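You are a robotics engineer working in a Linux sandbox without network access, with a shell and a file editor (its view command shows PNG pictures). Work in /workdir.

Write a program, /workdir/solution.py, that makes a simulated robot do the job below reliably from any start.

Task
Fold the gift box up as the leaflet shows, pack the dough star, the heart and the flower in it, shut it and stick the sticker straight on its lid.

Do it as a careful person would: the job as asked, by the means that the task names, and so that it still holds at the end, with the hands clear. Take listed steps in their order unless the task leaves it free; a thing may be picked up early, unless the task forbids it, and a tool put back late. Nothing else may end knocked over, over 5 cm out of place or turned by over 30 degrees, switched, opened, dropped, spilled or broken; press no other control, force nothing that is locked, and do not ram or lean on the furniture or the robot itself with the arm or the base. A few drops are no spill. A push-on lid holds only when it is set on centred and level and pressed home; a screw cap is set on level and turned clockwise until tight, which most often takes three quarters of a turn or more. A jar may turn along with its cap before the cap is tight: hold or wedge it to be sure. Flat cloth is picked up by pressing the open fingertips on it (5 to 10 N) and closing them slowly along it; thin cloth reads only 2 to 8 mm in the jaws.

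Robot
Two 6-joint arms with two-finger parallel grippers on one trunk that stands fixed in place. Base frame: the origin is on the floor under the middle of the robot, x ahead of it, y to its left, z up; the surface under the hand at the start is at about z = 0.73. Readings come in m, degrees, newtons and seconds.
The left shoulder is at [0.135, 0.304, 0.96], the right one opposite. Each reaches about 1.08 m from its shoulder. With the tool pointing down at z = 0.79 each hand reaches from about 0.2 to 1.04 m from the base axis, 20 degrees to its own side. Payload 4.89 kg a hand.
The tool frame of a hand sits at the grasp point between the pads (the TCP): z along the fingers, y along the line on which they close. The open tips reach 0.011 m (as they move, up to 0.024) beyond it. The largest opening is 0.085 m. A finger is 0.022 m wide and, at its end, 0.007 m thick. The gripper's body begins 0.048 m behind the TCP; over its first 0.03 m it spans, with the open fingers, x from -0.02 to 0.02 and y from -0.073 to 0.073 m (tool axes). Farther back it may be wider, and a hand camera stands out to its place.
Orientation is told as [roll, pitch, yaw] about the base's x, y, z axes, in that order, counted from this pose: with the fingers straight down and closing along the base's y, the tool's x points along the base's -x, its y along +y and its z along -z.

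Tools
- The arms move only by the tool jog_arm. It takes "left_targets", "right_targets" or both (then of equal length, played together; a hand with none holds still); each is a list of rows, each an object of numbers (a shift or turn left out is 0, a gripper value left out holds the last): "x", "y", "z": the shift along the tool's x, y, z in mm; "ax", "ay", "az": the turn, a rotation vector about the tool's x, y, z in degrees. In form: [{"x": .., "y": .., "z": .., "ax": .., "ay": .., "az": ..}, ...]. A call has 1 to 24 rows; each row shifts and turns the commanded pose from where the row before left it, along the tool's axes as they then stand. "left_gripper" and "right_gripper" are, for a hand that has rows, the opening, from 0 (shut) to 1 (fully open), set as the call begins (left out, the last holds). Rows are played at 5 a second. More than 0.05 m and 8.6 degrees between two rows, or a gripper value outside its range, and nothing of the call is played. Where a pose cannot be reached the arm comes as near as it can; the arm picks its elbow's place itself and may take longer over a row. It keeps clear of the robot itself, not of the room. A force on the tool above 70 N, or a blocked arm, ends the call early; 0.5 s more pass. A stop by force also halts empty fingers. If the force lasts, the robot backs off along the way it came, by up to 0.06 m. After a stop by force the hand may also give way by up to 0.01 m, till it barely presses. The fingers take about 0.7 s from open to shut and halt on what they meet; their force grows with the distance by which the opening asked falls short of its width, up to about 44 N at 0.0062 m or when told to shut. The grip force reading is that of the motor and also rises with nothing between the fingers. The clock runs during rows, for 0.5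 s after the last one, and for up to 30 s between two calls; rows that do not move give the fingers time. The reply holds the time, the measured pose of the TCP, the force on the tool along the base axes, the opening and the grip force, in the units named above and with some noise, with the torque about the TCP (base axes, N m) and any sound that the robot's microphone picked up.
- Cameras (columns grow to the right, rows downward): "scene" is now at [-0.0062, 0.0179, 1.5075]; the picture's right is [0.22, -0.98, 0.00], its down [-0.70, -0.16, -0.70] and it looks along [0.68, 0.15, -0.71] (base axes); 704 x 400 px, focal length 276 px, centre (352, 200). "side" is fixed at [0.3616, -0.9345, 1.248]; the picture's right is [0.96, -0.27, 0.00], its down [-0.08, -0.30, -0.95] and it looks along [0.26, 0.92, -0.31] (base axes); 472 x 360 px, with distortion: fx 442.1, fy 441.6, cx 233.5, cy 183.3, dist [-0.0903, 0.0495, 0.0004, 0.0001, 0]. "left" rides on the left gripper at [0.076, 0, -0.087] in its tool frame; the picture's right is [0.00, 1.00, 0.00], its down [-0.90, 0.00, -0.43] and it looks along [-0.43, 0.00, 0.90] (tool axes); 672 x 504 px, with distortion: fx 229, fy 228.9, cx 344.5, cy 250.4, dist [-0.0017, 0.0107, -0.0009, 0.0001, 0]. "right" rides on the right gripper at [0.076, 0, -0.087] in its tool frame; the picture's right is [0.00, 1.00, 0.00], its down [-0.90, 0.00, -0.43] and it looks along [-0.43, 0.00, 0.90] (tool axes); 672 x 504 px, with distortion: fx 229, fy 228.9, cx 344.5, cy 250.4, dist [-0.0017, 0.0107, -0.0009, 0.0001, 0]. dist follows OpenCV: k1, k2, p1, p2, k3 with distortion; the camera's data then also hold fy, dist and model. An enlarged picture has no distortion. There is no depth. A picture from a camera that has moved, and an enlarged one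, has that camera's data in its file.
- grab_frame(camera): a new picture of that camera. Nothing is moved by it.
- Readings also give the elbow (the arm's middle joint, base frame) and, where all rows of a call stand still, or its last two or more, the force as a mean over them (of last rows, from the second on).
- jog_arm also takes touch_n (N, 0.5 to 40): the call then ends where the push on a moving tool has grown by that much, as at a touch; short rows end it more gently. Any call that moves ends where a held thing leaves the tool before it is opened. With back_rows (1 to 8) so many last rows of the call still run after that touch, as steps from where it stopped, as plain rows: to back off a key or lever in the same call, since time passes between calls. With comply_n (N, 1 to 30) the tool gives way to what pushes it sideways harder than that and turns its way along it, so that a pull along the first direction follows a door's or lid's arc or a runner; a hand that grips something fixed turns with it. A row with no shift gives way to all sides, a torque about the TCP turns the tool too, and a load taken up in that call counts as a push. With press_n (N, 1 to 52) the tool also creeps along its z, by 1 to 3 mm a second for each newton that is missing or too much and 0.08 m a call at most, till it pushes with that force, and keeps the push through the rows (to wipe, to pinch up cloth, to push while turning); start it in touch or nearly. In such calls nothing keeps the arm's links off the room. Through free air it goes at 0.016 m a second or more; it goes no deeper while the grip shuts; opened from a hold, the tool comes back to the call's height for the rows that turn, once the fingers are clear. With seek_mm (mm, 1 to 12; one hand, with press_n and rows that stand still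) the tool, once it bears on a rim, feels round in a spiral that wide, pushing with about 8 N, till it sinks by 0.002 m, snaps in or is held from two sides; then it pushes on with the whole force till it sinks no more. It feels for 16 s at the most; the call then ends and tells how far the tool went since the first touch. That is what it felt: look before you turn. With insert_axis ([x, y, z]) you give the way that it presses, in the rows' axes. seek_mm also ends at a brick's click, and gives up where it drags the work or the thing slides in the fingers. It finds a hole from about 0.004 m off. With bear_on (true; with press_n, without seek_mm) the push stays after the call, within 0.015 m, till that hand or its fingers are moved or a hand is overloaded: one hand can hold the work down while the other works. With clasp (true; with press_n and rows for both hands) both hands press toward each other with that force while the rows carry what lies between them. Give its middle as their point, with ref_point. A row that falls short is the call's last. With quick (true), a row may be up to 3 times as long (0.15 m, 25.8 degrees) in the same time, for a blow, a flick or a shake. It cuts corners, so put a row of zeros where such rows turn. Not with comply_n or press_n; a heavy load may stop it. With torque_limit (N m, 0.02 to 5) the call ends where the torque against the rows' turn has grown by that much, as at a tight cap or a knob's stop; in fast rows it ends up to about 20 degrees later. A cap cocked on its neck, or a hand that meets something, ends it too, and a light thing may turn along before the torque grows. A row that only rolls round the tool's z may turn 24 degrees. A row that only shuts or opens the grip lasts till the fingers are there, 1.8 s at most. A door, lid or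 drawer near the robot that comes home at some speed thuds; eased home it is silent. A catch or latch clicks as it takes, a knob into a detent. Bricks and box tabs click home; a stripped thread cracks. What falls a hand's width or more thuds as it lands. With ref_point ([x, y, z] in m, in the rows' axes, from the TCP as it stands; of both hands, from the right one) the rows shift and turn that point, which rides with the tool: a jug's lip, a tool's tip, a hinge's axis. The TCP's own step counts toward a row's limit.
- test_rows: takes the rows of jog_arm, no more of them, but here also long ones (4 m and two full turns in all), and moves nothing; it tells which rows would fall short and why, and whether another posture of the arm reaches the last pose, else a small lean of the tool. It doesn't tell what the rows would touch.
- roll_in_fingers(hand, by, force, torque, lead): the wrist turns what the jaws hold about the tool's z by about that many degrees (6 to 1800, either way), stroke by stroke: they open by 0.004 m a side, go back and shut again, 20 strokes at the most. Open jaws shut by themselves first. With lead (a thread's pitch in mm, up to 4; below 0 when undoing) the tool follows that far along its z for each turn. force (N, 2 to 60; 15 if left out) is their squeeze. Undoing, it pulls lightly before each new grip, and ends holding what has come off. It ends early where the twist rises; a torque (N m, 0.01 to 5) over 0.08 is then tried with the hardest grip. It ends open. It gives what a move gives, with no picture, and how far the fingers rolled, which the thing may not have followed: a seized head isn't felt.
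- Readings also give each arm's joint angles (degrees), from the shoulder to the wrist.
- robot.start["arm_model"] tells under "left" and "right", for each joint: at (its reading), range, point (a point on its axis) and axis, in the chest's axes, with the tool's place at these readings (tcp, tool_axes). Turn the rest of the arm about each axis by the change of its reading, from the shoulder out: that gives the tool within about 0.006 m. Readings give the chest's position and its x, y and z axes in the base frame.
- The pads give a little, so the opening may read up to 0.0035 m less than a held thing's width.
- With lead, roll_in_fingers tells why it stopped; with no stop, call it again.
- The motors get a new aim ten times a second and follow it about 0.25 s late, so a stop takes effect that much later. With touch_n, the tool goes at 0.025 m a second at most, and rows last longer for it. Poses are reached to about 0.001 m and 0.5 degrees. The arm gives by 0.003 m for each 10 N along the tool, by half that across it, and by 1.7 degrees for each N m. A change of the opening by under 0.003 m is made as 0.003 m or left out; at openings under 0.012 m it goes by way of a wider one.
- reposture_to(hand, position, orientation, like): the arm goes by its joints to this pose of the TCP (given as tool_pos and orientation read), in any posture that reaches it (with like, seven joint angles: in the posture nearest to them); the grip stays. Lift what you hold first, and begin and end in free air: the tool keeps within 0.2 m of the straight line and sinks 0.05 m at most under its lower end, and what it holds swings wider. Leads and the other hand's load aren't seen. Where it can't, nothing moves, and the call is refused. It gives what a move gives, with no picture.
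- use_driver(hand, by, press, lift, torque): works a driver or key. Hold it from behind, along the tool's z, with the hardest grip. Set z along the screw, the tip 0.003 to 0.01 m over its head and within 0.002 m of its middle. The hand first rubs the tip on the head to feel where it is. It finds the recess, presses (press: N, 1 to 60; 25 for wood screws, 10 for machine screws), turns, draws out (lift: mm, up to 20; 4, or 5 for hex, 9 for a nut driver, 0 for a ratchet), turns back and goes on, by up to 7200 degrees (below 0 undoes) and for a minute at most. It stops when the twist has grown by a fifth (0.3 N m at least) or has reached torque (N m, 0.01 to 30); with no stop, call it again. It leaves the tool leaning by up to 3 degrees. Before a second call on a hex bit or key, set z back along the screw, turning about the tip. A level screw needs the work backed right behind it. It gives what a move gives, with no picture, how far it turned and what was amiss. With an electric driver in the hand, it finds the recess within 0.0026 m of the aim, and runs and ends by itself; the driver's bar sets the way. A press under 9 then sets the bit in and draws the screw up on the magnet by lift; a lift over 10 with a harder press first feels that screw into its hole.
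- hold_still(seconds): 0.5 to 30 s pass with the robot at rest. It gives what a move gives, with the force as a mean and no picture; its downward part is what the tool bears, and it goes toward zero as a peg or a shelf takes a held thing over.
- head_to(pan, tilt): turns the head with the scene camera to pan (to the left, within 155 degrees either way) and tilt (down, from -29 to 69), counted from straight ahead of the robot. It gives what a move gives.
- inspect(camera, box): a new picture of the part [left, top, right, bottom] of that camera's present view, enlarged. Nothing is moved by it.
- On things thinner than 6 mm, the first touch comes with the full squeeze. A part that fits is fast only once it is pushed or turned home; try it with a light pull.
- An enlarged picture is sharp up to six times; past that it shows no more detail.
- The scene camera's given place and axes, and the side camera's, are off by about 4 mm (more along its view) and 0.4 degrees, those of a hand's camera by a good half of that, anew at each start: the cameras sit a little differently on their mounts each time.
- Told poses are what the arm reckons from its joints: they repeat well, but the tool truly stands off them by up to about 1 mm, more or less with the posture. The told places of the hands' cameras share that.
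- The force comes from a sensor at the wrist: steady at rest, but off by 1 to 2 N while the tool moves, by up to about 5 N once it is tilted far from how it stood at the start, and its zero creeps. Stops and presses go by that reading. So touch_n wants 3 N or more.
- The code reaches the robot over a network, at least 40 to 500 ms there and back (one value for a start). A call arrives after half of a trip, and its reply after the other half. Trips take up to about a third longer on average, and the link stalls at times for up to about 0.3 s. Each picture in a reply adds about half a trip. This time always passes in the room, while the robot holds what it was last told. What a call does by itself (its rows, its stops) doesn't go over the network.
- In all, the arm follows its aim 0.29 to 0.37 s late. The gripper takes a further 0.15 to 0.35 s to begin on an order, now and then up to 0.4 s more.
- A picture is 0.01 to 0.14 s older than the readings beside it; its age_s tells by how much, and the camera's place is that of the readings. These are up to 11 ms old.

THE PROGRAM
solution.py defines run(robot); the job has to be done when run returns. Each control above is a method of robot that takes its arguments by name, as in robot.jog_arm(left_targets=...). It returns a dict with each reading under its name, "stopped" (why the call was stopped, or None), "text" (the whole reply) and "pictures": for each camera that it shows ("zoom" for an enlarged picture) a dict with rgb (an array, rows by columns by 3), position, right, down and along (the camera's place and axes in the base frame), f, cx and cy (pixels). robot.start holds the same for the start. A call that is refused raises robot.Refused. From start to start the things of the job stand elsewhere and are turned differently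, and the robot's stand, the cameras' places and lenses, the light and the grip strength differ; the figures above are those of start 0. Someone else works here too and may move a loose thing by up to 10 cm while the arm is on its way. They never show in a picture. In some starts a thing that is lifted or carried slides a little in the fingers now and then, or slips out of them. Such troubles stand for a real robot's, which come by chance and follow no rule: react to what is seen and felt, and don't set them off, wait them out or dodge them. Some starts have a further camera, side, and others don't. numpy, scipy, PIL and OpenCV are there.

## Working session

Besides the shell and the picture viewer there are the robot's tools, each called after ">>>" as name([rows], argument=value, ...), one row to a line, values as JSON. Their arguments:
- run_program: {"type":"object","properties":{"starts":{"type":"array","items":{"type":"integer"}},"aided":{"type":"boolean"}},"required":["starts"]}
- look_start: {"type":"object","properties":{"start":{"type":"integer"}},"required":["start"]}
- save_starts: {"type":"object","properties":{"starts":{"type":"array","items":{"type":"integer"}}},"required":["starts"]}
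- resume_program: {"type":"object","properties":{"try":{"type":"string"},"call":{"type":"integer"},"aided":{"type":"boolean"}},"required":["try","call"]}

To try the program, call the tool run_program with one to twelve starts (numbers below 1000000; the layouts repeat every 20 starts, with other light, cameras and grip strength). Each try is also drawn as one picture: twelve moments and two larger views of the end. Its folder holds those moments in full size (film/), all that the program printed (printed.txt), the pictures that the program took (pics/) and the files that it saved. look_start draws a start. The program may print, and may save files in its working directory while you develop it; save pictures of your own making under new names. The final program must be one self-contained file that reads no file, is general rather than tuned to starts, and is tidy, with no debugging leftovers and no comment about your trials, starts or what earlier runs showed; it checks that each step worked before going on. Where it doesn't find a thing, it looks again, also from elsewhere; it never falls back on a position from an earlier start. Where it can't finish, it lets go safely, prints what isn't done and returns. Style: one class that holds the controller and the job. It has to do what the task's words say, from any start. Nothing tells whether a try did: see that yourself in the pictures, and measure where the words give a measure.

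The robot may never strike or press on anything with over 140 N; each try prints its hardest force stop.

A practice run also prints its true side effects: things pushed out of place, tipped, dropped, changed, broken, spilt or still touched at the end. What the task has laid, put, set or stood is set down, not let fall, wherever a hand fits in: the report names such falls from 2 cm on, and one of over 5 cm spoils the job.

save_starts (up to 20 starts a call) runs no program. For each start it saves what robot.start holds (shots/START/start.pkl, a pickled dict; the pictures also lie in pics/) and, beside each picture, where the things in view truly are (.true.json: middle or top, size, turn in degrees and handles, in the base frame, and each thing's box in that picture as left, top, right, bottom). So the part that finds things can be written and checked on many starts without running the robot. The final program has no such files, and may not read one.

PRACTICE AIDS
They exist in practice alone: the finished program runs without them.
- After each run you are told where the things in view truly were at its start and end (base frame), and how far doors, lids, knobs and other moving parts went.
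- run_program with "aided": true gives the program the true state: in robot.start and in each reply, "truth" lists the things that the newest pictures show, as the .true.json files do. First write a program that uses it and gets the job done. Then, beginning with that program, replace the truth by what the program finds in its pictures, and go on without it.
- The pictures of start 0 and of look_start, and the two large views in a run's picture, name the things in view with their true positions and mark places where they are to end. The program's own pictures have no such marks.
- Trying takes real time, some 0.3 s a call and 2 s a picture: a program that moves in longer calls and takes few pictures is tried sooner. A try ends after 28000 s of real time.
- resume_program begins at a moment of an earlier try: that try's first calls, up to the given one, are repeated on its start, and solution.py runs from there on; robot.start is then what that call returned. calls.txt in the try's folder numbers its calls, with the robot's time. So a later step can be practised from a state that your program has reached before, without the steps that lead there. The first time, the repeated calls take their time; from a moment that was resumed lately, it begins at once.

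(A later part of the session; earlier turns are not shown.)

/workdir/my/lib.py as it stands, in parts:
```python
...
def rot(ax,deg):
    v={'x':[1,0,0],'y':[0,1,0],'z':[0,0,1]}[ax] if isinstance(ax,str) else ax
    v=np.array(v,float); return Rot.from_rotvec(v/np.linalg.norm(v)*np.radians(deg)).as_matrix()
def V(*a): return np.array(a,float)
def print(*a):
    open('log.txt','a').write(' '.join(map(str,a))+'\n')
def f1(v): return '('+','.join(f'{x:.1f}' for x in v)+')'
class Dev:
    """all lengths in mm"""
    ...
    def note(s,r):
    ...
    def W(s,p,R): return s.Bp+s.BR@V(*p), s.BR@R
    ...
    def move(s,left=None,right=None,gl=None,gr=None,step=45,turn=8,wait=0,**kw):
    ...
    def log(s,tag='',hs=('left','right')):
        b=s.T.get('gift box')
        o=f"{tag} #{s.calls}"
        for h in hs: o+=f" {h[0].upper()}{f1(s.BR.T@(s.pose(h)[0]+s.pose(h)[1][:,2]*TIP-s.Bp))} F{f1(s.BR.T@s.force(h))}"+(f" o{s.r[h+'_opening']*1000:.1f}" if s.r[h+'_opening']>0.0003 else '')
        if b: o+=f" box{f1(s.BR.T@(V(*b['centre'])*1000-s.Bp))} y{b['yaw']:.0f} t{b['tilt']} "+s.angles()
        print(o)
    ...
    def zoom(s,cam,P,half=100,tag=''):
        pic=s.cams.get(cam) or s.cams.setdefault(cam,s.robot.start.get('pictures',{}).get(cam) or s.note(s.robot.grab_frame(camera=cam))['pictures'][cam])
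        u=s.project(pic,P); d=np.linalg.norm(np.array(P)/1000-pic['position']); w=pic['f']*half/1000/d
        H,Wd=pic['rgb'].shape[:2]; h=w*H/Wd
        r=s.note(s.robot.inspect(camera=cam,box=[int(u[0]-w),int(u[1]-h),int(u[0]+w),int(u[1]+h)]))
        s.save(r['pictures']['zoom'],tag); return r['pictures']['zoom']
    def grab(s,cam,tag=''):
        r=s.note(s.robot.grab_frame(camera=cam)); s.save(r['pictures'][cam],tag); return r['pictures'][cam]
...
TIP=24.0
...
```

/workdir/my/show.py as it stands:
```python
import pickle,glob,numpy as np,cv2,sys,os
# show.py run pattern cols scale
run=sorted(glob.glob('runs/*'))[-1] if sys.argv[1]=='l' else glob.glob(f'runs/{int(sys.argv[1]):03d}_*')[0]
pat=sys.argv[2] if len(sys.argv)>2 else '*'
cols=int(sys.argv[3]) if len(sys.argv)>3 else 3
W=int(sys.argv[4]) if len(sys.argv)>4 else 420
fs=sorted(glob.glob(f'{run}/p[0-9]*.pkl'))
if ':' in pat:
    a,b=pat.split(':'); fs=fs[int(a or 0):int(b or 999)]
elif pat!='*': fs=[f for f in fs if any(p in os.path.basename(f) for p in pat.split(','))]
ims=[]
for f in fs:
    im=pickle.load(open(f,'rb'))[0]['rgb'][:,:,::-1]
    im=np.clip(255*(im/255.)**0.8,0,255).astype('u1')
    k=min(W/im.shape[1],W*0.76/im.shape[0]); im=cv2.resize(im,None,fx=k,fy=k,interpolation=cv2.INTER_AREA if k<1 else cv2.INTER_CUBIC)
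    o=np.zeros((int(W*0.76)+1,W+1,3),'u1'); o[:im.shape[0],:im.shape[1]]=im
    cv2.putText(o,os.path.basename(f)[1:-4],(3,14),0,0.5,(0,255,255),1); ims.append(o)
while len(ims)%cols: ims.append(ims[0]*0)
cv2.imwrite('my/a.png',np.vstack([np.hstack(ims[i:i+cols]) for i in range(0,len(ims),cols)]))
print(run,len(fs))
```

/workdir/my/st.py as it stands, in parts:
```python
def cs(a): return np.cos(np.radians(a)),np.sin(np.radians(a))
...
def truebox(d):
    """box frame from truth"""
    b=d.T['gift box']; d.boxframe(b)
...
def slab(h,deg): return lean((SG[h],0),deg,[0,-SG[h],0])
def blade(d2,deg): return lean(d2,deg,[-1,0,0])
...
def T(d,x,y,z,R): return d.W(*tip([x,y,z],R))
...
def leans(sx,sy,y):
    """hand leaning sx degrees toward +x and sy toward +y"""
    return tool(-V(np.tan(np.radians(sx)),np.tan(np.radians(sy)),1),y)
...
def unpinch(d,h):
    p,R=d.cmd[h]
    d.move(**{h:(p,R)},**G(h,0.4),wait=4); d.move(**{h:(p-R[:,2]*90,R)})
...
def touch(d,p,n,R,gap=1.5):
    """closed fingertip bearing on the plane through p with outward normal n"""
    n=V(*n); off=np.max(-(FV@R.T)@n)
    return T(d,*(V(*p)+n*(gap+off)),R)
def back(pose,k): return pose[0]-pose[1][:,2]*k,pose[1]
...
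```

View /workdir/my/a.png

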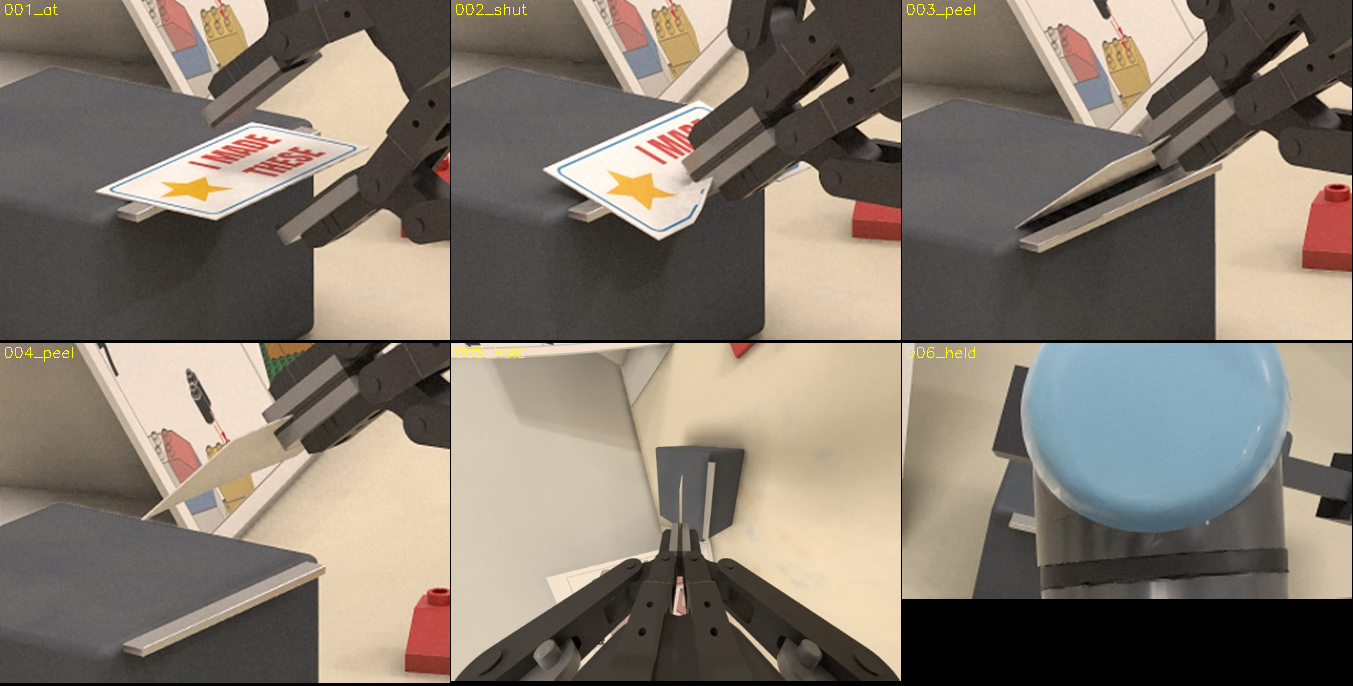

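```bash
cd /workdir
cat >> my/st.py <<'E'
def stk(d):
    e=d.T['sticker']; return f"   S{f1(d.BR.T@(V(*e['centre'])*1000-d.Bp))} yaw {e['yaw']} tilt {e['tilt']} z {e['foot_top_z']} {'sticker' in d.fresh}"
def st_stick(d):
    X=18; ZL=57; R=rot('x',50)@slab('right',0)
    P=lambda y,z:T(d,X,y,ZL+z,R)
    RL=leans(-25,10,[-1,0,0]); Q=lambda x,y,z,R=RL:touch(d,[x,y,ZL+z],[0,0,1],R,0)
    d.move(right=[P(-3,80),P(-3,30)],left=[Q(-80,30,100),Q(-60,20,50)],wait=1,gl=0); d.log('above'); print(stk(d))
    for y,z in ((-3,22),(-6,16),(-8.5,10),(-9.5,7)):
        d.move(right=P(y,z),step=3,wait=1); d.log(f'z{z}',['right']); print(stk(d))
    d.zoom('side',d.Bp+V(0,0,60),90,'laid')
    d.move(left=[Q(X,12,30),Q(X,12,6)]); d.move(left=Q(X,12,-3),step=3,wait=2); d.log('pin'); print(stk(d))
    d.move(right=P(-9.5,10),gr=0.1,wait=4); d.log('open'); print(stk(d))
    d.zoom('side',d.Bp+V(0,0,60),90,'open')
    for y in (-16,-24,-40):
        d.move(right=P(y,10),step=3,wait=1); d.log(f'y{y}'); print(stk(d))
    d.zoom('side',d.Bp+V(0,0,60),90,'out')
    d.move(right=[P(-70,40),T(d,220,-100,200,R)],left=[Q(X,12,20),Q(-150,12,100)]); d.log('away'); print(stk(d))
    d.zoom('side',d.Bp+V(0,0,60),90,'away'); d.zoom('scene',d.Bp+V(0,0,60),120,'away')
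E
cat > my/e3.py <<'E'
def run(robot):
    d=Dev(robot); d.note(robot.grab_frame(camera='scene')); truebox(d); d.keys=('box lid',)
    st_stick(d)
E
my/b; tail -5 runs/036_start3/calls.txt
```

```text
195 412.2 s jog_arm
196 412.5 s inspect
197 412.8 s grab_frame
198 413.1 s grab_frame
199 413.4 s inspect
```

>>> resume_program(try="036_start3", call=196, aided=true)

```text
start 3: the program ran to its end; ended at 437 s after 20 calls; force stops 0; side effects: none; picture: runs/037_start3/film.png
truly, at the start (base frame, m): gift box middle [0.649, 0.024, 0.731], turned -80.0 degrees; dough star middle [0.665, 0.351, 0.739], turned -47.0 degrees; gift box inside top [0.653, 0.024, 0.733], turned -80.0 degrees; heart middle [0.76, 0.276, 0.739], turned -90.0 degrees; flower middle [0.918, 0.359, 0.739], turned -170.0 degrees; sticker middle [0.847, -0.273, 0.805], turned -109.0 degrees; gift box right front ear middle [0.585, -0.098, 0.731], turned to -0.0 degrees (shut 90.0, open 0.0); gift box front wall middle [0.566, 0.01, 0.731], turned to 0.0 degrees (shut 90.0, open 0.0); gift box right outer wall middle [0.668, -0.091, 0.731], turned to -0.0 degrees (shut 90.0, open 0.0); gift box right wall top middle [0.673, -0.121, 0.731], turned to 0.0 degrees (shut 90.0, open 0.0); gift box right inner wall middle [0.678, -0.151, 0.731], turned to 0.0 degrees (shut 90.0, open 0.0); leg piece middle [0.629, 0.499, 0.735], turned 25.0 degrees; gift box right back ear middle [0.748, -0.071, 0.731], turned to 0.0 degrees (shut 90.0, open 0.0); dough bead middle [0.71, 0.485, 0.748], turned 90.0 degrees; gift box left front ear middle [0.549, 0.118, 0.731], turned to -0.0 degrees (shut 90.0, open 0.0); gift box back wall middle [0.732, 0.038, 0.731], turned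 to -0.0 degrees (shut 90.0, open 0.0)
truly, at the end (base frame, m): gift box middle [0.597, -0.001, 0.731], turned -88.0 degrees; dough star middle [0.665, 0.351, 0.739], turned -47.0 degrees; heart middle [0.76, 0.276, 0.739], turned -90.0 degrees; flower middle [0.918, 0.359, 0.739], turned -170.0 degrees; sticker middle [0.597, -0.018, 0.786], turned -89.0 degrees; gift box left wall top middle [0.594, 0.084, 0.787], turned to 78.6 degrees (shut 90.0, open 0.0); gift box left outer wall middle [0.594, 0.087, 0.759], turned to 89.6 degrees (shut 90.0, open 0.0); gift box left lid wing middle [0.595, 0.076, 0.764], turned to 88.9 degrees (shut 90.0, open 0.0); gift box left inner wall middle [0.595, 0.08, 0.761], turned to 100.5 degrees (shut 90.0, open 0.0); gift box left front ear middle [0.563, 0.083, 0.758], turned to 89.5 degrees (shut 90.0, open 0.0); gift box lid middle [0.597, -0.001, 0.784], turned to 91.5 degrees (shut 90.0, open 0.0); gift box back wall middle [0.653, 0.0, 0.759], turned to 90.9 degrees (shut 90.0, open 0.0); gift box tuck flap middle [0.543, -0.003, 0.758], turned to 88.0 degrees (shut 90.0, open 0.0); gift box front wall middle [0.54, -0.003, 0.759], turned to 89.5 degrees (shut 90.0, open 0.0); gift box right wall top middle [0.599, -0.086, 0.787], turned to 81.3 degrees (shut 90.0, open 0.0); gift box right front ear middle [0.567, -0.087, 0.758], turned to 89.5 degrees (shut 90.0, open 0.0)
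truly, parts that move: gift box right front ear turns from 90 (shut) to 0 (open) degrees: -0 at the start, -0 to 89.5 on the way, 89.5 at the end; gift box front wall turns from 90 (shut) to 0 (open) degrees: 0 at the start, 0 to 90 on the way, 89.5 at the end; gift box right outer wall turns from 90 (shut) to 0 (open) degrees: -0 at the start, -0 to 89.6 on the way, 89.6 at the end; gift box right wall top turns from 90 (shut) to 0 (open) degrees: 0 at the start, 0 to 81.3 on the way, 81.3 at the end; gift box right inner wall turns from 90 (shut) to 0 (open) degrees: 0 at the start, 0 to 97.8 on the way, 97.8 at the end; gift box right back ear turns from 90 (shut) to 0 (open) degrees: 0 at the start, 0 to 0 on the way, 0 at the end; gift box left front ear turns from 90 (shut) to 0 (open) degrees: -0 at the start, -0 to 89.5 on the way, 89.5 at the end; gift box back wall turns from 90 (shut) to 0 (open) degrees: -0 at the start, -0 to 91.1 on the way, 90.9 at the end
```

```bash
cd /workdir; my/l | cut -c1-250; python3 my/show.py l '*' 3 450
```

```text
above #2 L(-60.2,20.0,111.9) F(0.5,0.4,0.7) R(17.3,-1.7,86.1) F(0.9,-1.7,0.5) box(0.0,0.0,1.0) y-88 t0 L=92
   S(17.2,6.4,78.0) yaw -88.0 tilt 43 z [0.792, 0.824] True
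z22 #3 R(17.5,-2.1,78.6) F(1.5,-1.8,0.5) box(0.0,0.0,1.0) y-88 t0 L=92
   S(17.2,6.4,72.0) yaw -88.0 tilt 39 z [0.787, 0.816] True
z16 #4 R(17.6,-5.3,71.7) F(1.9,-1.4,0.2) box(0.0,0.0,1.0) y-88 t0 L=92
   S(17.2,4.4,68.0) yaw -88.0 tilt 25 z [0.787, 0.81] True
z10 #5 R(17.4,-7.6,65.7) F(1.4,-1.3,0.4) box(0.0,0.0,1.0) y-88 t0 L=92
   S(17.1,3.4,65.0) yaw -88.0 tilt 14 z [0.787, 0.804] True
z7 #6 R(17.5,-9.1,63.0) F(1.5,-1.0,0.2) box(0.0,0.0,1.0) y-88 t0 L=92
   S(17.1,1.4,64.0) yaw -88.0 tilt 10 z [0.787, 0.801] True
pin #10 L(17.8,12.3,60.0) F(1.2,0.3,3.1) R(17.5,-8.9,63.1) F(1.4,-0.8,0.0) box(0.0,0.0,1.0) y-88 t0 L=92
   S(17.1,1.4,64.0) yaw -88.0 tilt 13 z [0.787, 0.801] True
open #11 L(17.5,12.4,59.9) F(0.8,-0.1,3.5) R(17.6,-8.8,66.0) F(1.6,-1.4,-0.4) o8.0 box(-0.0,-1.0,1.0) y-88 t0 L=92
   S(17.0,-0.6,64.0) yaw -89.0 tilt 14 z [0.787, 0.801] True
y-16 #13 L(17.4,12.4,59.9) F(0.4,0.2,3.6) R(17.8,-16.0,66.1) F(1.4,-0.7,-0.5) o8.0 box(-0.0,-1.0,1.0) y-88 t0 L=92
   S(17.0,-0.6,62.0) yaw -89.0 tilt 11 z [0.787, 0.798] True
y-24 #14 L(17.4,12.4,59.9) F(0.2,0.4,3.6) R(17.9,-23.2,66.1) F(1.2,-1.1,-0.3) o8.0 box(-0.0,-1.0,1.0) y-88 t0 L=92
   S(17.0,-1.6,58.0) yaw -89.0 tilt 3 z [0.787, 0.79] True
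y-40 #15 L(17.4,12.4,59.9) F(0.4,0.5,3.6) R(18.1,-39.6,66.5) F(1.4,-0.6,0.1) o8.0 box(-0.0,-1.0,1.0) y-88 t0 L=92
   S(17.0,-1.6,58.0) yaw -89.0 tilt 2 z [0.787, 0.79] True
away #17 L(-149.8,11.9,162.0) F(0.8,0.8,0.4) R(219.1,-100.4,199.8) F(1.2,-1.2,-0.8) o8.0 box(-0.0,-1.0,1.0) y-88 t0 L=92
   S(17.0,-1.6,56.0) yaw -89.0 tilt 1 z [0.785, 0.787] True
runs/037_start3 5
```

View /workdir/my/a.png

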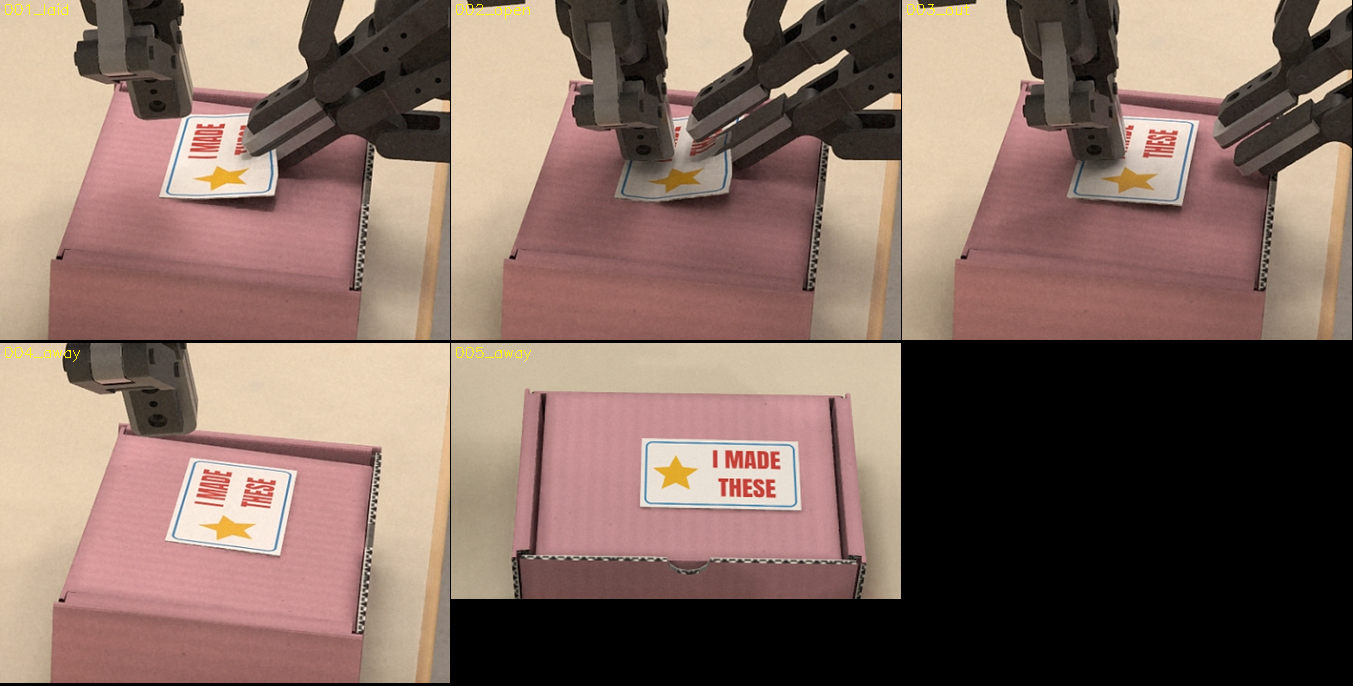

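```bash
cd /workdir
cat >> my/st.py <<'E'
def pc(d):
    return '   '+' '.join(f"{n[-4:]}{f1(d.BR.T@(V(*d.T[n]['centre'])*1000-d.Bp))}y{d.T[n]['yaw']:.0f}t{d.T[n]['tilt']}" for n in('dough star','heart','flower') if n in d.fresh)
def st_pack(d,name,dyaw,w,x,y,tilt):
    e=d.T[name]; Pp=V(*e['centre'])*1000; Pp[2]=730; PR=rot('z',dyaw)
    R=blade((0,-1),tilt); ct,st=cs(tilt)
    zt=2+11*st+2.5     # tip centre height; its low corner clears the table
    def G_(z,back=0): 
        p=V(0,-2,z)+V(0,0,0); return p-R[:,2]*(TIP-2.5+back),R
    P=lambda z,b=0:(Pp+PR@G_(z,b)[0],PR@R)
    d.move(left=[P(160)],gl=(w+22)/85,wait=2); d.grab('left',name[-4:])
    d.move(left=[P(40),P(zt)],wait=1); d.move(left=P(zt),gl=0,wait=6); d.log('grip',['left']); print(pc(d),d.r['left_gripper_force'])
    w=d.r['left_opening']*1000
    Q=lambda z,b=0,x=x,y=y:d.W(V(x,y,0)+G_(z,b)[0],R)
    d.move(left=[P(110),Q(100,0,-130,-30),Q(95,0,x,-20),Q(zt+3+25)]); d.log('over',['left']); print(pc(d))
    d.move(left=Q(zt+3.5),step=8,wait=1); d.log('down',['left']); print(pc(d))
    d.move(left=Q(zt+3.5),gl=(w+9)/85,wait=4); d.log('open',['left']); print(pc(d))
    d.move(left=[Q(zt+25),Q(zt+25,90)]); d.log('up',['left']); print(pc(d))
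def st_shove(d):
    R=blade((0,-1),22)
    d.move(left=[back(T(d,28,20,40,R),90)],gl=0); d.move(left=[T(d,28,20,40,R),T(d,28,20,11,R)])
    d.move(left=T(d,-11,20,11,R),step=8,wait=1); d.log('shove',['left']); print(pc(d))
    d.move(left=[T(d,-5,20,13,R),back(T(d,-5,20,25,R),100)])
E
cat > my/e3.py <<'E'
def run(robot):
    d=Dev(robot); d.note(robot.grab_frame(camera='scene')); truebox(d); d.keys=('box lid',)
    unpinch(d,'left'); d.move(right=T(d,220,-50,200,slab('right',25))); truebox(d)
    st_pack(d,'flower',-170+90+0,50,-14,22,22); st_shove(d)
    st_pack(d,'dough star',-47-90+72,52,20,22,22)
    st_pack(d,'heart',-90,50,-10,-20,15)
    d.move(left=T(d,-220,-50,200,slab('left',25)))
    d.zoom('scene',d.Bp+V(0,0,30),150,'packed')
E
my/b
```

```text
(no output)
```

>>> resume_program(try="030_start3", call=157, aided=true)

```text
start 3: the program ran to its end; ended at 404 s after 35 calls; force stops 0; side effects: home star broken; home heart broken; home flower broken; picture: runs/038_start3/film.png
truly, at the start (base frame, m): gift box middle [0.649, 0.024, 0.731], turned -80.0 degrees; dough star middle [0.665, 0.351, 0.739], turned -47.0 degrees; gift box inside top [0.653, 0.024, 0.733], turned -80.0 degrees; heart middle [0.76, 0.276, 0.739], turned -90.0 degrees; flower middle [0.918, 0.359, 0.739], turned -170.0 degrees; sticker middle [0.847, -0.273, 0.805], turned -109.0 degrees; gift box right front ear middle [0.585, -0.098, 0.731], turned to -0.0 degrees (shut 90.0, open 0.0); gift box front wall middle [0.566, 0.01, 0.731], turned to 0.0 degrees (shut 90.0, open 0.0); gift box right outer wall middle [0.668, -0.091, 0.731], turned to -0.0 degrees (shut 90.0, open 0.0); gift box right wall top middle [0.673, -0.121, 0.731],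 turned to 0.0 degrees (shut 90.0, open 0.0); gift box right inner wall middle [0.678, -0.151, 0.731], turned to 0.0 degrees (shut 90.0, open 0.0); leg piece middle [0.629, 0.499, 0.735], turned 25.0 degrees; gift box right back ear middle [0.748, -0.071, 0.731], turned to 0.0 degrees (shut 90.0, open 0.0); dough bead middle [0.71, 0.485, 0.748], turned 90.0 degrees; gift box left front ear middle [0.549, 0.118, 0.731], turned to -0.0 degrees (shut 90.0, open 0.0); gift box back wall middle [0.732, 0.038, 0.731], turned to -0.0 degrees (shut 90.0, open 0.0)
truly, at the end (base frame, m): gift box middle [0.685, 0.12, 0.731], turned -102.0 degrees; dough star middle [0.694, 0.069, 0.742], turned 64.0 degrees; gift box inside top [0.688, 0.119, 0.733], turned -102.0 degrees; heart middle [0.582, 0.01, 0.739], turned -82.0 degrees; flower middle [0.679, 0.108, 0.742], turned -174.0 degrees; sticker middle [0.847, -0.273, 0.805], turned -109.0 degrees; gift box tuck flap middle [0.725, 0.111, 0.912], turned to 50.7 degrees (shut 90.0, open 0.0); gift box front wall middle [0.629, 0.132, 0.759], turned to 89.8 degrees (shut 90.0, open 0.0); gift box left wall top middle [0.702, 0.204, 0.787], turned to 78.9 degrees (shut 90.0, open 0.0); gift box left lid wing middle [0.741, 0.194, 0.843], turned to 70.5 degrees (shut 90.0, open 0.0); gift box left front ear middle [0.671, 0.21, 0.758], turned to 89.5 degrees (shut 90.0, open 0.0); gift box left inner wall middle [0.702, 0.2, 0.761], turned to 100.2 degrees (shut 90.0, open 0.0); gift box left outer wall middle [0.703, 0.207, 0.759], turned to 89.6 degrees (shut 90.0, open 0.0); gift box lid middle [0.742, 0.108, 0.841], turned to -0.8 degrees (shut 90.0, open 0.0); gift box right lid wing middle [0.706, 0.03, 0.843], turned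 to 69.8 degrees (shut 90.0, open 0.0); gift box right wall top middle [0.667, 0.037, 0.786], turned to 93.6 degrees (shut 90.0, open 0.0)
truly, parts that move: gift box right front ear turns from 90 (shut) to 0 (open) degrees: -0 at the start, -0 to 91 on the way, 89.5 at the end; gift box front wall turns from 90 (shut) to 0 (open) degrees: 0 at the start, 0 to 89.8 on the way, 89.8 at the end; gift box right outer wall turns from 90 (shut) to 0 (open) degrees: -0 at the start, -0 to 90.6 on the way, 89.5 at the end; gift box right wall top turns from 90 (shut) to 0 (open) degrees: 0 at the start, 0 to 95 on the way, 93.6 at the end; gift box right inner wall turns from 90 (shut) to 0 (open) degrees: 0 at the start, 0 to 98.1 on the way, 85.7 at the end; gift box right back ear turns from 90 (shut) to 0 (open) degrees: 0 at the start, 0 to 89.5 on the way, 89.5 at the end; gift box left front ear turns from 90 (shut) to 0 (open) degrees: -0 at the start, -0 to 89.5 on the way, 89.5 at the end; gift box back wall turns from 90 (shut) to 0 (open) degrees: -0 at the start, -0 to 89.4 on the way, 89.4 at the end
```

```bash
cd /workdir; my/l | cut -c1-250; python3 my/show.py l '*' 2 640
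```

```text
grip #8 L(-333.5,341.0,3.1) F(-1.7,-3.1,6.4) o33.6 box(-25.1,28.8,1.0) y-104 t0 
   star(-343.6,89.2,9.0)y-47t0 eart(-262.2,178.7,9.0)y-90t0 ower(-333.9,343.1,9.0)y-170t0 23.4
over #9 L(-13.8,20.7,31.9) F(-0.5,-1.7,0.8) o32.0 box(-25.1,28.8,1.0) y-104 t0 
   star(-343.6,89.2,9.0)y-47t0 eart(-262.2,178.7,9.0)y-90t0 ower(-13.4,23.0,37.0)y-176t0
down #10 L(-14.1,20.8,7.1) F(-0.4,-1.3,0.7) o32.0 box(-25.1,28.8,1.0) y-104 t0 
   star(-343.6,89.2,9.0)y-47t0 eart(-262.2,178.7,9.0)y-90t0 ower(-14.4,23.1,13.0)y-176t0
open #11 L(-14.1,20.7,7.1) F(-0.3,-1.1,1.2) o43.2 box(-25.1,28.8,1.0) y-104 t0 
   star(-343.6,89.2,9.0)y-47t0 eart(-262.2,178.7,9.0)y-90t0 ower(-14.4,23.1,12.0)y-176t0
up #12 L(-15.6,-12.6,111.9) F(-0.9,-0.8,0.1) o43.2 box(-25.1,28.8,1.0) y-104 t0 
   star(-343.6,89.2,9.0)y-47t0 eart(-262.2,178.7,9.0)y-90t0 ower(-14.4,23.1,12.0)y-176t0
shove #15 L(-6.2,20.7,19.4) F(7.7,-1.8,22.1) box(-58.1,29.1,1.0) y-104 t0 
   star(-343.6,89.2,9.0)y-47t0 eart(-262.2,178.7,9.0)y-90t0 ower(-48.5,23.4,12.0)y-176t0
grip #20 L(-344.0,88.5,3.8) F(-1.1,-3.5,7.9) o25.6 box(-58.2,27.1,1.0) y-104 t0 
   star(-343.4,92.2,9.0)y-48t1 eart(-262.2,178.7,9.0)y-90t0 ower(-47.6,21.4,12.0)y-177t0 28.2
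over #21 L(23.7,19.1,52.9) F(-3.1,-13.1,43.1) o18.9 box(-56.9,32.0,2.0) y-104 t0 
   star(24.5,21.3,67.0)y-67t2 eart(-262.2,178.7,9.0)y-90t0 ower(-47.3,26.4,12.0)y-176t0
down #22 L(24.5,22.1,26.0) F(0.0,-3.6,35.4) o16.3 box(-61.2,28.3,3.0) y-100 t1 
   star(26.8,24.2,67.0)y-80t3 eart(-262.2,178.7,9.0)y-90t0 ower(-49.6,22.5,13.0)y-172t1
open #23 L(24.6,22.8,25.4) F(-1.1,-1.7,2.4) o34.9 box(-60.6,22.3,1.0) y-95 t0 
   star(25.8,25.3,67.0)y-79t4 eart(-262.2,178.7,9.0)y-90t0 ower(-48.9,17.5,12.0)y-167t0
up #24 L(18.6,-13.3,110.8) F(0.0,-1.1,0.5) o34.9 box(-60.6,22.3,1.0) y-95 t0 
   star(25.9,26.3,67.0)y-78t4 eart(-262.2,178.7,9.0)y-90t0 ower(-48.9,17.5,12.0)y-167t0
grip #28 L(-262.5,177.4,1.1) F(-0.8,-1.0,2.8) o41.6 box(-111.8,93.0,1.0) y-102 t0 
   star(-60.3,98.4,12.0)y64t179 eart(-262.1,179.7,9.0)y-90t0 ower(-100.2,86.2,12.0)y-174t0 26.2
over #29 L(-10.2,-21.5,30.6) F(0.1,-1.1,0.8) o41.3 box(-111.8,93.0,1.0) y-102 t0 
   star(-60.3,98.4,12.0)y64t179 eart(-9.4,-19.4,38.0)y-83t0 ower(-100.2,86.2,12.0)y-174t0
down #30 L(-10.2,-21.5,5.8) F(-0.4,-1.3,1.1) o41.3 box(-111.8,93.0,1.0) y-102 t0 
   star(-60.3,98.4,12.0)y64t179 eart(-9.3,-18.4,14.0)y-83t0 ower(-100.2,86.2,12.0)y-174t0
open #31 L(-10.2,-21.5,5.8) F(-0.7,-1.3,1.2) o50.6 box(-111.8,93.0,1.0) y-102 t0 
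   star(-60.3,98.4,12.0)y64t179 eart(-9.2,-17.4,9.0)y-82t0 ower(-100.2,86.2,12.0)y-174t0
up #32 L(-11.1,-44.9,113.9) F(-0.7,-1.1,0.0) o50.6 box(-111.8,93.0,1.0) y-102 t0 
   star(-60.3,98.4,12.0)y64t179 eart(-9.2,-17.4,9.0)y-82t0 ower(-100.2,86.2,12.0)y-174t0
runs/038_start3 4
```

View /workdir/my/a.png

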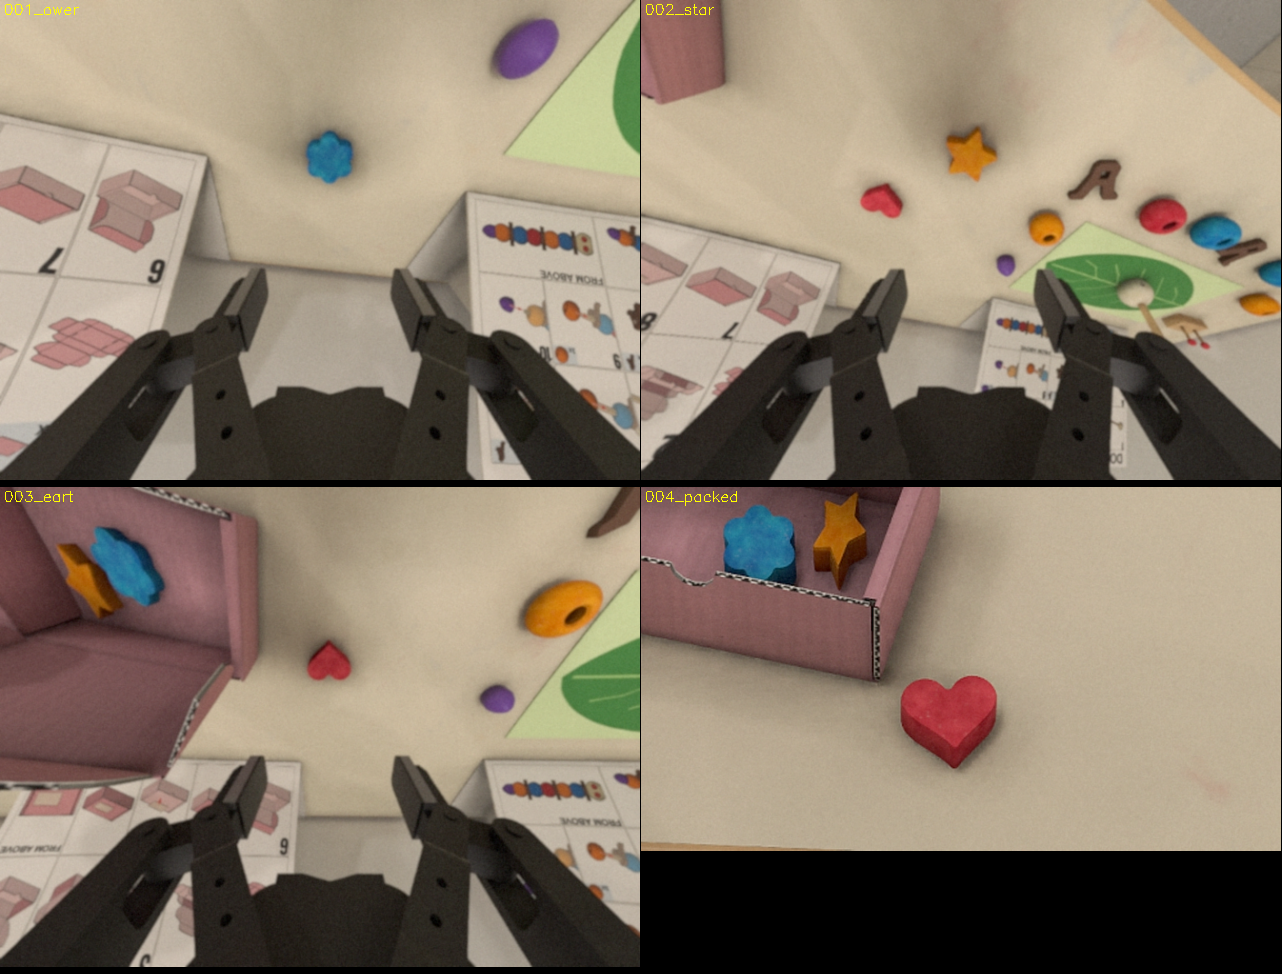

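```bash
cd /workdir
python3 - <<'E'
import json,glob
seen={}
for s in range(20):
    T={}
    for f in glob.glob(f'shots/{s}/pics/*.true.json'):
        j=json.load(open(f)); j=j.get('things',j) if isinstance(j,dict) else j
        for e in j: T[e['name']]=e
    print(s,[(n[-4:],[round(v*1000) for v in T[n]['centre'][:2]],[round(v*1000,1) for v in T[n]['size']],T[n]['yaw']) for n in ('dough star','heart','flower') if n in T])
E
cat > my/e3.py <<'E'
def run(robot):
    d=Dev(robot); truebox(d); d.keys=('box lid',)
    for name,dyaw,w in (('dough star',-47-90+72,48),('heart',-90,50),('flower',-80,47)):
        e=d.T[name]; Pp=V(*e['centre'])*1000; Pp[2]=730; PR=rot('z',dyaw)
        R=blade((0,-1),20)
        P=lambda z:(Pp+PR@(V(0,-2,z)-R[:,2]*21.5),PR@R)
        d.move(left=[P(100)],gl=(w+18)/85,wait=2); d.zoom('left',Pp,60,name[-4:]); d.cams={}
        d.move(left=[P(40),P(10)],wait=1)
        for g in (w+3,w+1.5,w,w-1,w-2,w-3):
            d.move(left=P(10),gl=(g+5)/85,wait=3); d.move(left=P(10),gl=g/85,wait=5)
            o=(d.r['left_opening']*1000,d.r['left_gripper_force'])
            d.move(left=P(25),wait=1); e=d.T[name]; print(name,g,o,d.r['left_gripper_force'],e['centre'],e['size'],e['yaw'],e['tilt'],d.r['left_mean force'] if 'left_mean force' in d.r else '')
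            d.move(left=P(10),wait=1)
        d.move(left=P(10),gl=(w+15)/85,wait=3); d.move(left=P(100)); print(d.T[name])
E
sed -i "s/pic=s.cams.get(cam) or s.cams.setdefault(cam,s.robot.start.get('pictures',{}).get(cam) or s.note(s.robot.grab_frame(camera=cam))\['pictures'\]\[cam\])/pic=s.cams.get(cam) or s.cams.setdefault(cam,s.note(s.robot.grab_frame(camera=cam))['pictures'][cam])/" my/lib.py; grep -n "pic=s.cams" my/lib.py; my/b
```

```text
0 [('star', [602, 493], [54.0, 51.0, 18.0], 108.0), ('eart', [852, 459], [50.0, 41.0, 18.0], 79.0), ('ower', [610, 393], [52.0, 47.0, 18.0], -91.0)]
1 [('star', [540, 266], [54.0, 51.0, 18.0], -55.0), ('eart', [850, 325], [50.0, 41.0, 18.0], -35.0), ('ower', [636, 213], [52.0, 47.0, 18.0], -166.0)]
2 [('star', [622, 478], [54.0, 51.0, 18.0], -169.0), ('eart', [855, 464], [50.0, 41.0, 18.0], 146.0), ('ower', [675, 385], [52.0, 47.0, 18.0], -168.0)]
3 [('star', [665, 351], [54.0, 51.0, 18.0], -47.0), ('eart', [760, 276], [50.0, 41.0, 18.0], -90.0), ('ower', [918, 359], [52.0, 47.0, 18.0], -170.0)]
4 [('star', [643, 407], [54.0, 51.0, 18.0], -177.0), ('eart', [771, 218], [50.0, 41.0, 18.0], -115.0), ('ower', [498, 378], [52.0, 47.0, 18.0], -39.0)]
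5 [('star', [463, 375], [54.0, 51.0, 18.0], -78.0), ('eart', [582, 286], [50.0, 41.0, 18.0], 91.0), ('ower', [731, 275], [52.0, 47.0, 18.0], -64.0)]
6 [('star', [707, 415], [54.0, 51.0, 18.0], -74.0), ('eart', [941, 302], [50.0, 41.0, 18.0], 13.0), ('ower', [788, 349], [52.0, 47.0, 18.0], 74.0)]
7 [('star', [819, 344], [54.0, 51.0, 18.0], -135.0), ('eart', [912, 335], [50.0, 41.0, 18.0], 67.0), ('ower', [868, 193], [52.0, 47.0, 18.0], 107.0)]
8 [('star', [779, 422], [54.0, 51.0, 18.0], 88.0), ('eart', [886, 406], [50.0, 41.0, 18.0], 38.0), ('ower', [688, 409], [52.0, 47.0, 18.0], -17.0)]
9 [('star', [575, 398], [54.0, 51.0, 18.0], 99.0), ('eart', [864, 377], [50.0, 41.0, 18.0], -70.0), ('ower', [674, 341], [52.0, 47.0, 18.0], 119.0)]
10 [('star', [834, 434], [54.0, 51.0, 18.0], 124.0), ('eart', [780, 271], [50.0, 41.0, 18.0], 62.0), ('ower', [920, 309], [52.0, 47.0, 18.0], -65.0)]
11 [('star', [695, 384], [54.0, 51.0, 18.0], -159.0), ('eart', [437, 209], [50.0, 41.0, 18.0], -143.0), ('ower', [577, 302], [52.0, 47.0, 18.0], 152.0)]
12 [('star', [821, 260], [54.0, 51.0, 18.0], 106.0), ('eart', [667, 266], [50.0, 41.0, 18.0], -159.0), ('ower', [598, 192], [52.0, 47.0, 18.0], 103.0)]
13 [('star', [662, 181], [54.0, 51.0, 18.0], -171.0), ('eart', [550, 272], [50.0, 41.0, 18.0], -91.0), ('ower', [553, 192], [52.0, 47.0, 18.0], -111.0)]
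14 [('star', [801, 213], [54.0, 51.0, 18.0], 176.0), ('eart', [675, 267], [50.0, 41.0, 18.0], 140.0), ('ower', [889, 312], [52.0, 47.0, 18.0], 153.0)]
15 [('star', [506, 218], [54.0, 51.0, 18.0], 126.0), ('eart', [676, 302], [50.0, 41.0, 18.0], -121.0), ('ower', [743, 191], [52.0, 47.0, 18.0], 114.0)]
16 [('star', [717, 358], [54.0, 51.0, 18.0], -128.0), ('eart', [627, 384], [50.0, 41.0, 18.0], -128.0), ('ower', [820, 382], [52.0, 47.0, 18.0], 48.0)]
17 [('star', [654, 348], [54.0, 51.0, 18.0], 0.0), ('eart', [786, 366], [50.0, 41.0, 18.0], -122.0), ('ower', [787, 215], [52.0, 47.0, 18.0], -129.0)]
18 [('star', [755, 278], [54.0, 51.0, 18.0], -167.0), ('eart', [556, 330], [50.0, 41.0, 18.0], -95.0), ('ower', [606, 251], [52.0, 47.0, 18.0], 112.0)]
19 [('star', [777, 362], [54.0, 51.0, 18.0], 173.0), ('eart', [810, 448], [50.0, 41.0, 18.0], -100.0), ('ower', [568, 417], [52.0, 47.0, 18.0], -94.0)]
82:        pic=s.cams.get(cam) or s.cams.setdefault(cam,s.note(s.robot.grab_frame(camera=cam))['pictures'][cam])
```

>>> run_program(starts=[3], aided=true)

```text
start 3: the program ran to its end; ended at 140 s after 90 calls; force stops 0; side effects: none; picture: runs/039_start3/film.png
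truly, at the start (base frame, m): gift box middle [0.649, 0.024, 0.731], turned -80.0 degrees; dough star middle [0.665, 0.351, 0.739], turned -47.0 degrees; gift box inside top [0.653, 0.024, 0.733], turned -80.0 degrees; heart middle [0.76, 0.276, 0.739], turned -90.0 degrees; flower middle [0.918, 0.359, 0.739], turned -170.0 degrees; sticker middle [0.847, -0.273, 0.805], turned -109.0 degrees; gift box right front ear middle [0.585, -0.098, 0.731], turned to -0.0 degrees (shut 90.0, open 0.0); gift box front wall middle [0.566, 0.01, 0.731], turned to 0.0 degrees (shut 90.0, open 0.0); gift box right outer wall middle [0.668, -0.091, 0.731], turned to -0.0 degrees (shut 90.0, open 0.0); gift box right wall top middle [0.673, -0.121, 0.731], turned to 0.0 degrees (shut 90.0, open 0.0); gift box right inner wall middle [0.678, -0.151, 0.731], turned to 0.0 degrees (shut 90.0, open 0.0); leg piece middle [0.629, 0.499, 0.735], turned 25.0 degrees; gift box right back ear middle [0.748, -0.071, 0.731], turned to 0.0 degrees (shut 90.0, open 0.0); dough bead middle [0.71, 0.485, 0.748], turned 90.0 degrees; gift box left front ear middle [0.549, 0.118, 0.731], turned to -0.0 degrees (shut 90.0, open 0.0); gift box back wall middle [0.732, 0.038, 0.731], turned to -0.0 degrees (shut 90.0, open 0.0)
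truly, at the end (base frame, m): gift box middle [0.649, 0.024, 0.731], turned -80.0 degrees; dough star middle [0.667, 0.349, 0.739], turned -50.0 degrees; gift box inside top [0.653, 0.024, 0.733], turned -80.0 degrees; heart middle [0.76, 0.276, 0.739], turned -90.0 degrees; flower middle [0.918, 0.359, 0.739], turned -170.0 degrees; sticker middle [0.847, -0.273, 0.805], turned -109.0 degrees; tail knob middle [0.81, 0.485, 0.747], turned -90.0 degrees; dough bead middle [0.71, 0.485, 0.748], turned 90.0 degrees; gift box left lid wing middle [0.798, 0.148, 0.731], turned to 0.0 degrees (shut 90.0, open 0.0); gift box left back ear middle [0.712, 0.146, 0.731], turned to 0.0 degrees (shut 90.0, open 0.0); gift box tuck flap middle [0.89, 0.065, 0.731], turned to -0.0 degrees (shut 90.0, open 0.0); gift box right front ear middle [0.585, -0.098, 0.731], turned to -0.0 degrees (shut 90.0, open 0.0); leg piece middle [0.629, 0.499, 0.735], turned 25.0 degrees; gift box front wall middle [0.566, 0.01, 0.731], turned to 0.0 degrees (shut 90.0, open 0.0); gift box lid middle [0.813, 0.052, 0.731], turned to -0.0 degrees (shut 90.0, open 0.0); gift box right outer wall middle [0.668, -0.091, 0.731], turned to -0.0 degrees (shut 90.0, open 0.0)
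truly, parts that move: gift box right front ear turns from 90 (shut) to 0 (open) degrees: -0 at the start, -0 to -0 on the way, -0 at the end; gift box front wall turns from 90 (shut) to 0 (open) degrees: 0 at the start, 0 to 0 on the way, 0 at the end; gift box right outer wall turns from 90 (shut) to 0 (open) degrees: -0 at the start, -0 to -0 on the way, -0 at the end; gift box right wall top turns from 90 (shut) to 0 (open) degrees: 0 at the start, 0 to 0 on the way, 0 at the end; gift box right inner wall turns from 90 (shut) to 0 (open) degrees: 0 at the start, 0 to 0 on the way, 0 at the end; gift box right back ear turns from 90 (shut) to 0 (open) degrees: 0 at the start, 0 to 0 on the way, 0 at the end; gift box left front ear turns from 90 (shut) to 0 (open) degrees: -0 at the start, -0 to -0 on the way, -0 at the end; gift box back wall turns from 90 (shut) to 0 (open) degrees: -0 at the start, -0 to -0 on the way, -0 at the end
```

```bash
cd /workdir; my/l | cut -c1-250; python3 my/show.py l '*' 3 420
```

```text
dough star 51 (51.2, 0.2) 0.1 [0.666, 0.35, 0.739] [0.054, 0.051, 0.018] -47.0 0 
  STOP row 3 (left hand): the held thing left the tool; the comman
dough star 49.5 (49.6, 0.9) 0.1 [0.666, 0.349, 0.739] [0.054, 0.051, 0.018] -48.0 0 
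  STOP row 6 (left hand): the held thing left the tool; the comman
dough star 48 (48.599999999999994, 0.0) 0.2 [0.667, 0.349, 0.754] [0.054, 0.051, 0.018] -49.0 0 
dough star 47 (47.4, 1.4) 0.9 [0.666, 0.349, 0.754] [0.054, 0.051, 0.018] -50.0 0 
dough star 46 (46.699999999999996, 1.6) 1.4 [0.667, 0.349, 0.754] [0.054, 0.051, 0.018] -50.0 0 
dough star 45 (45.1, 2.8) 2.1 [0.667, 0.349, 0.753] [0.054, 0.051, 0.018] -50.0 0 
{'name': 'dough star', 'centre': [0.667, 0.349, 0.739], 'size': [0.054, 0.051, 0.018], 'yaw': -50.0, 'tilt': 0, 'foot_top_z': [0.73, 0.748]}
heart 53 (53.8, 0.1) 0.0 [0.76, 0.276, 0.739] [0.05, 0.041, 0.018] -90.0 0 
heart 51.5 (51.5, 0.0) 0.0 [0.76, 0.276, 0.739] [0.05, 0.041, 0.018] -90.0 0 
heart 50 (49.6, 0.1) 0.1 [0.76, 0.276, 0.739] [0.05, 0.041, 0.018] -90.0 0 
heart 49 (49.3, 0.2) 0.5 [0.76, 0.276, 0.754] [0.05, 0.041, 0.018] -90.0 0 
heart 48 (48.599999999999994, 1.4) 1.5 [0.76, 0.276, 0.754] [0.05, 0.041, 0.018] -90.0 0 
  STOP row 6 (left hand): the held thing left the tool; the comman
heart 47 (57.3, 0.2) 2.0 [0.76, 0.276, 0.753] [0.05, 0.041, 0.018] -90.0 0 
{'name': 'heart', 'centre': [0.76, 0.276, 0.739], 'size': [0.05, 0.041, 0.018], 'yaw': -90.0, 'tilt': 0, 'foot_top_z': [0.73, 0.748]}
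flower 50 (49.9, 0.1) 0.1 [0.918, 0.359, 0.739] [0.052, 0.047, 0.018] -170.0 0 
flower 48.5 (49.3, 0.2) 0.1 [0.918, 0.359, 0.739] [0.052, 0.047, 0.018] -170.0 0 
flower 47 (47.4, 0.9) 0.6 [0.918, 0.359, 0.754] [0.052, 0.047, 0.018] -170.0 0 
flower 46 (45.400000000000006, 4.6) 4.6 [0.918, 0.359, 0.754] [0.052, 0.047, 0.018] -170.0 0 
flower 45 (46.1, 1.8) 2.1 [0.918, 0.359, 0.754] [0.052, 0.047, 0.018] -170.0 0 
flower 44 (45.400000000000006, 3.7) 3.4 [0.918, 0.359, 0.753] [0.052, 0.047, 0.018] -170.0 0 
{'name': 'flower', 'centre': [0.918, 0.359, 0.739], 'size': [0.052, 0.047, 0.018], 'yaw': -170.0, 'tilt': 0, 'foot_top_z': [0.73, 0.748]}
runs/039_start3 3
```

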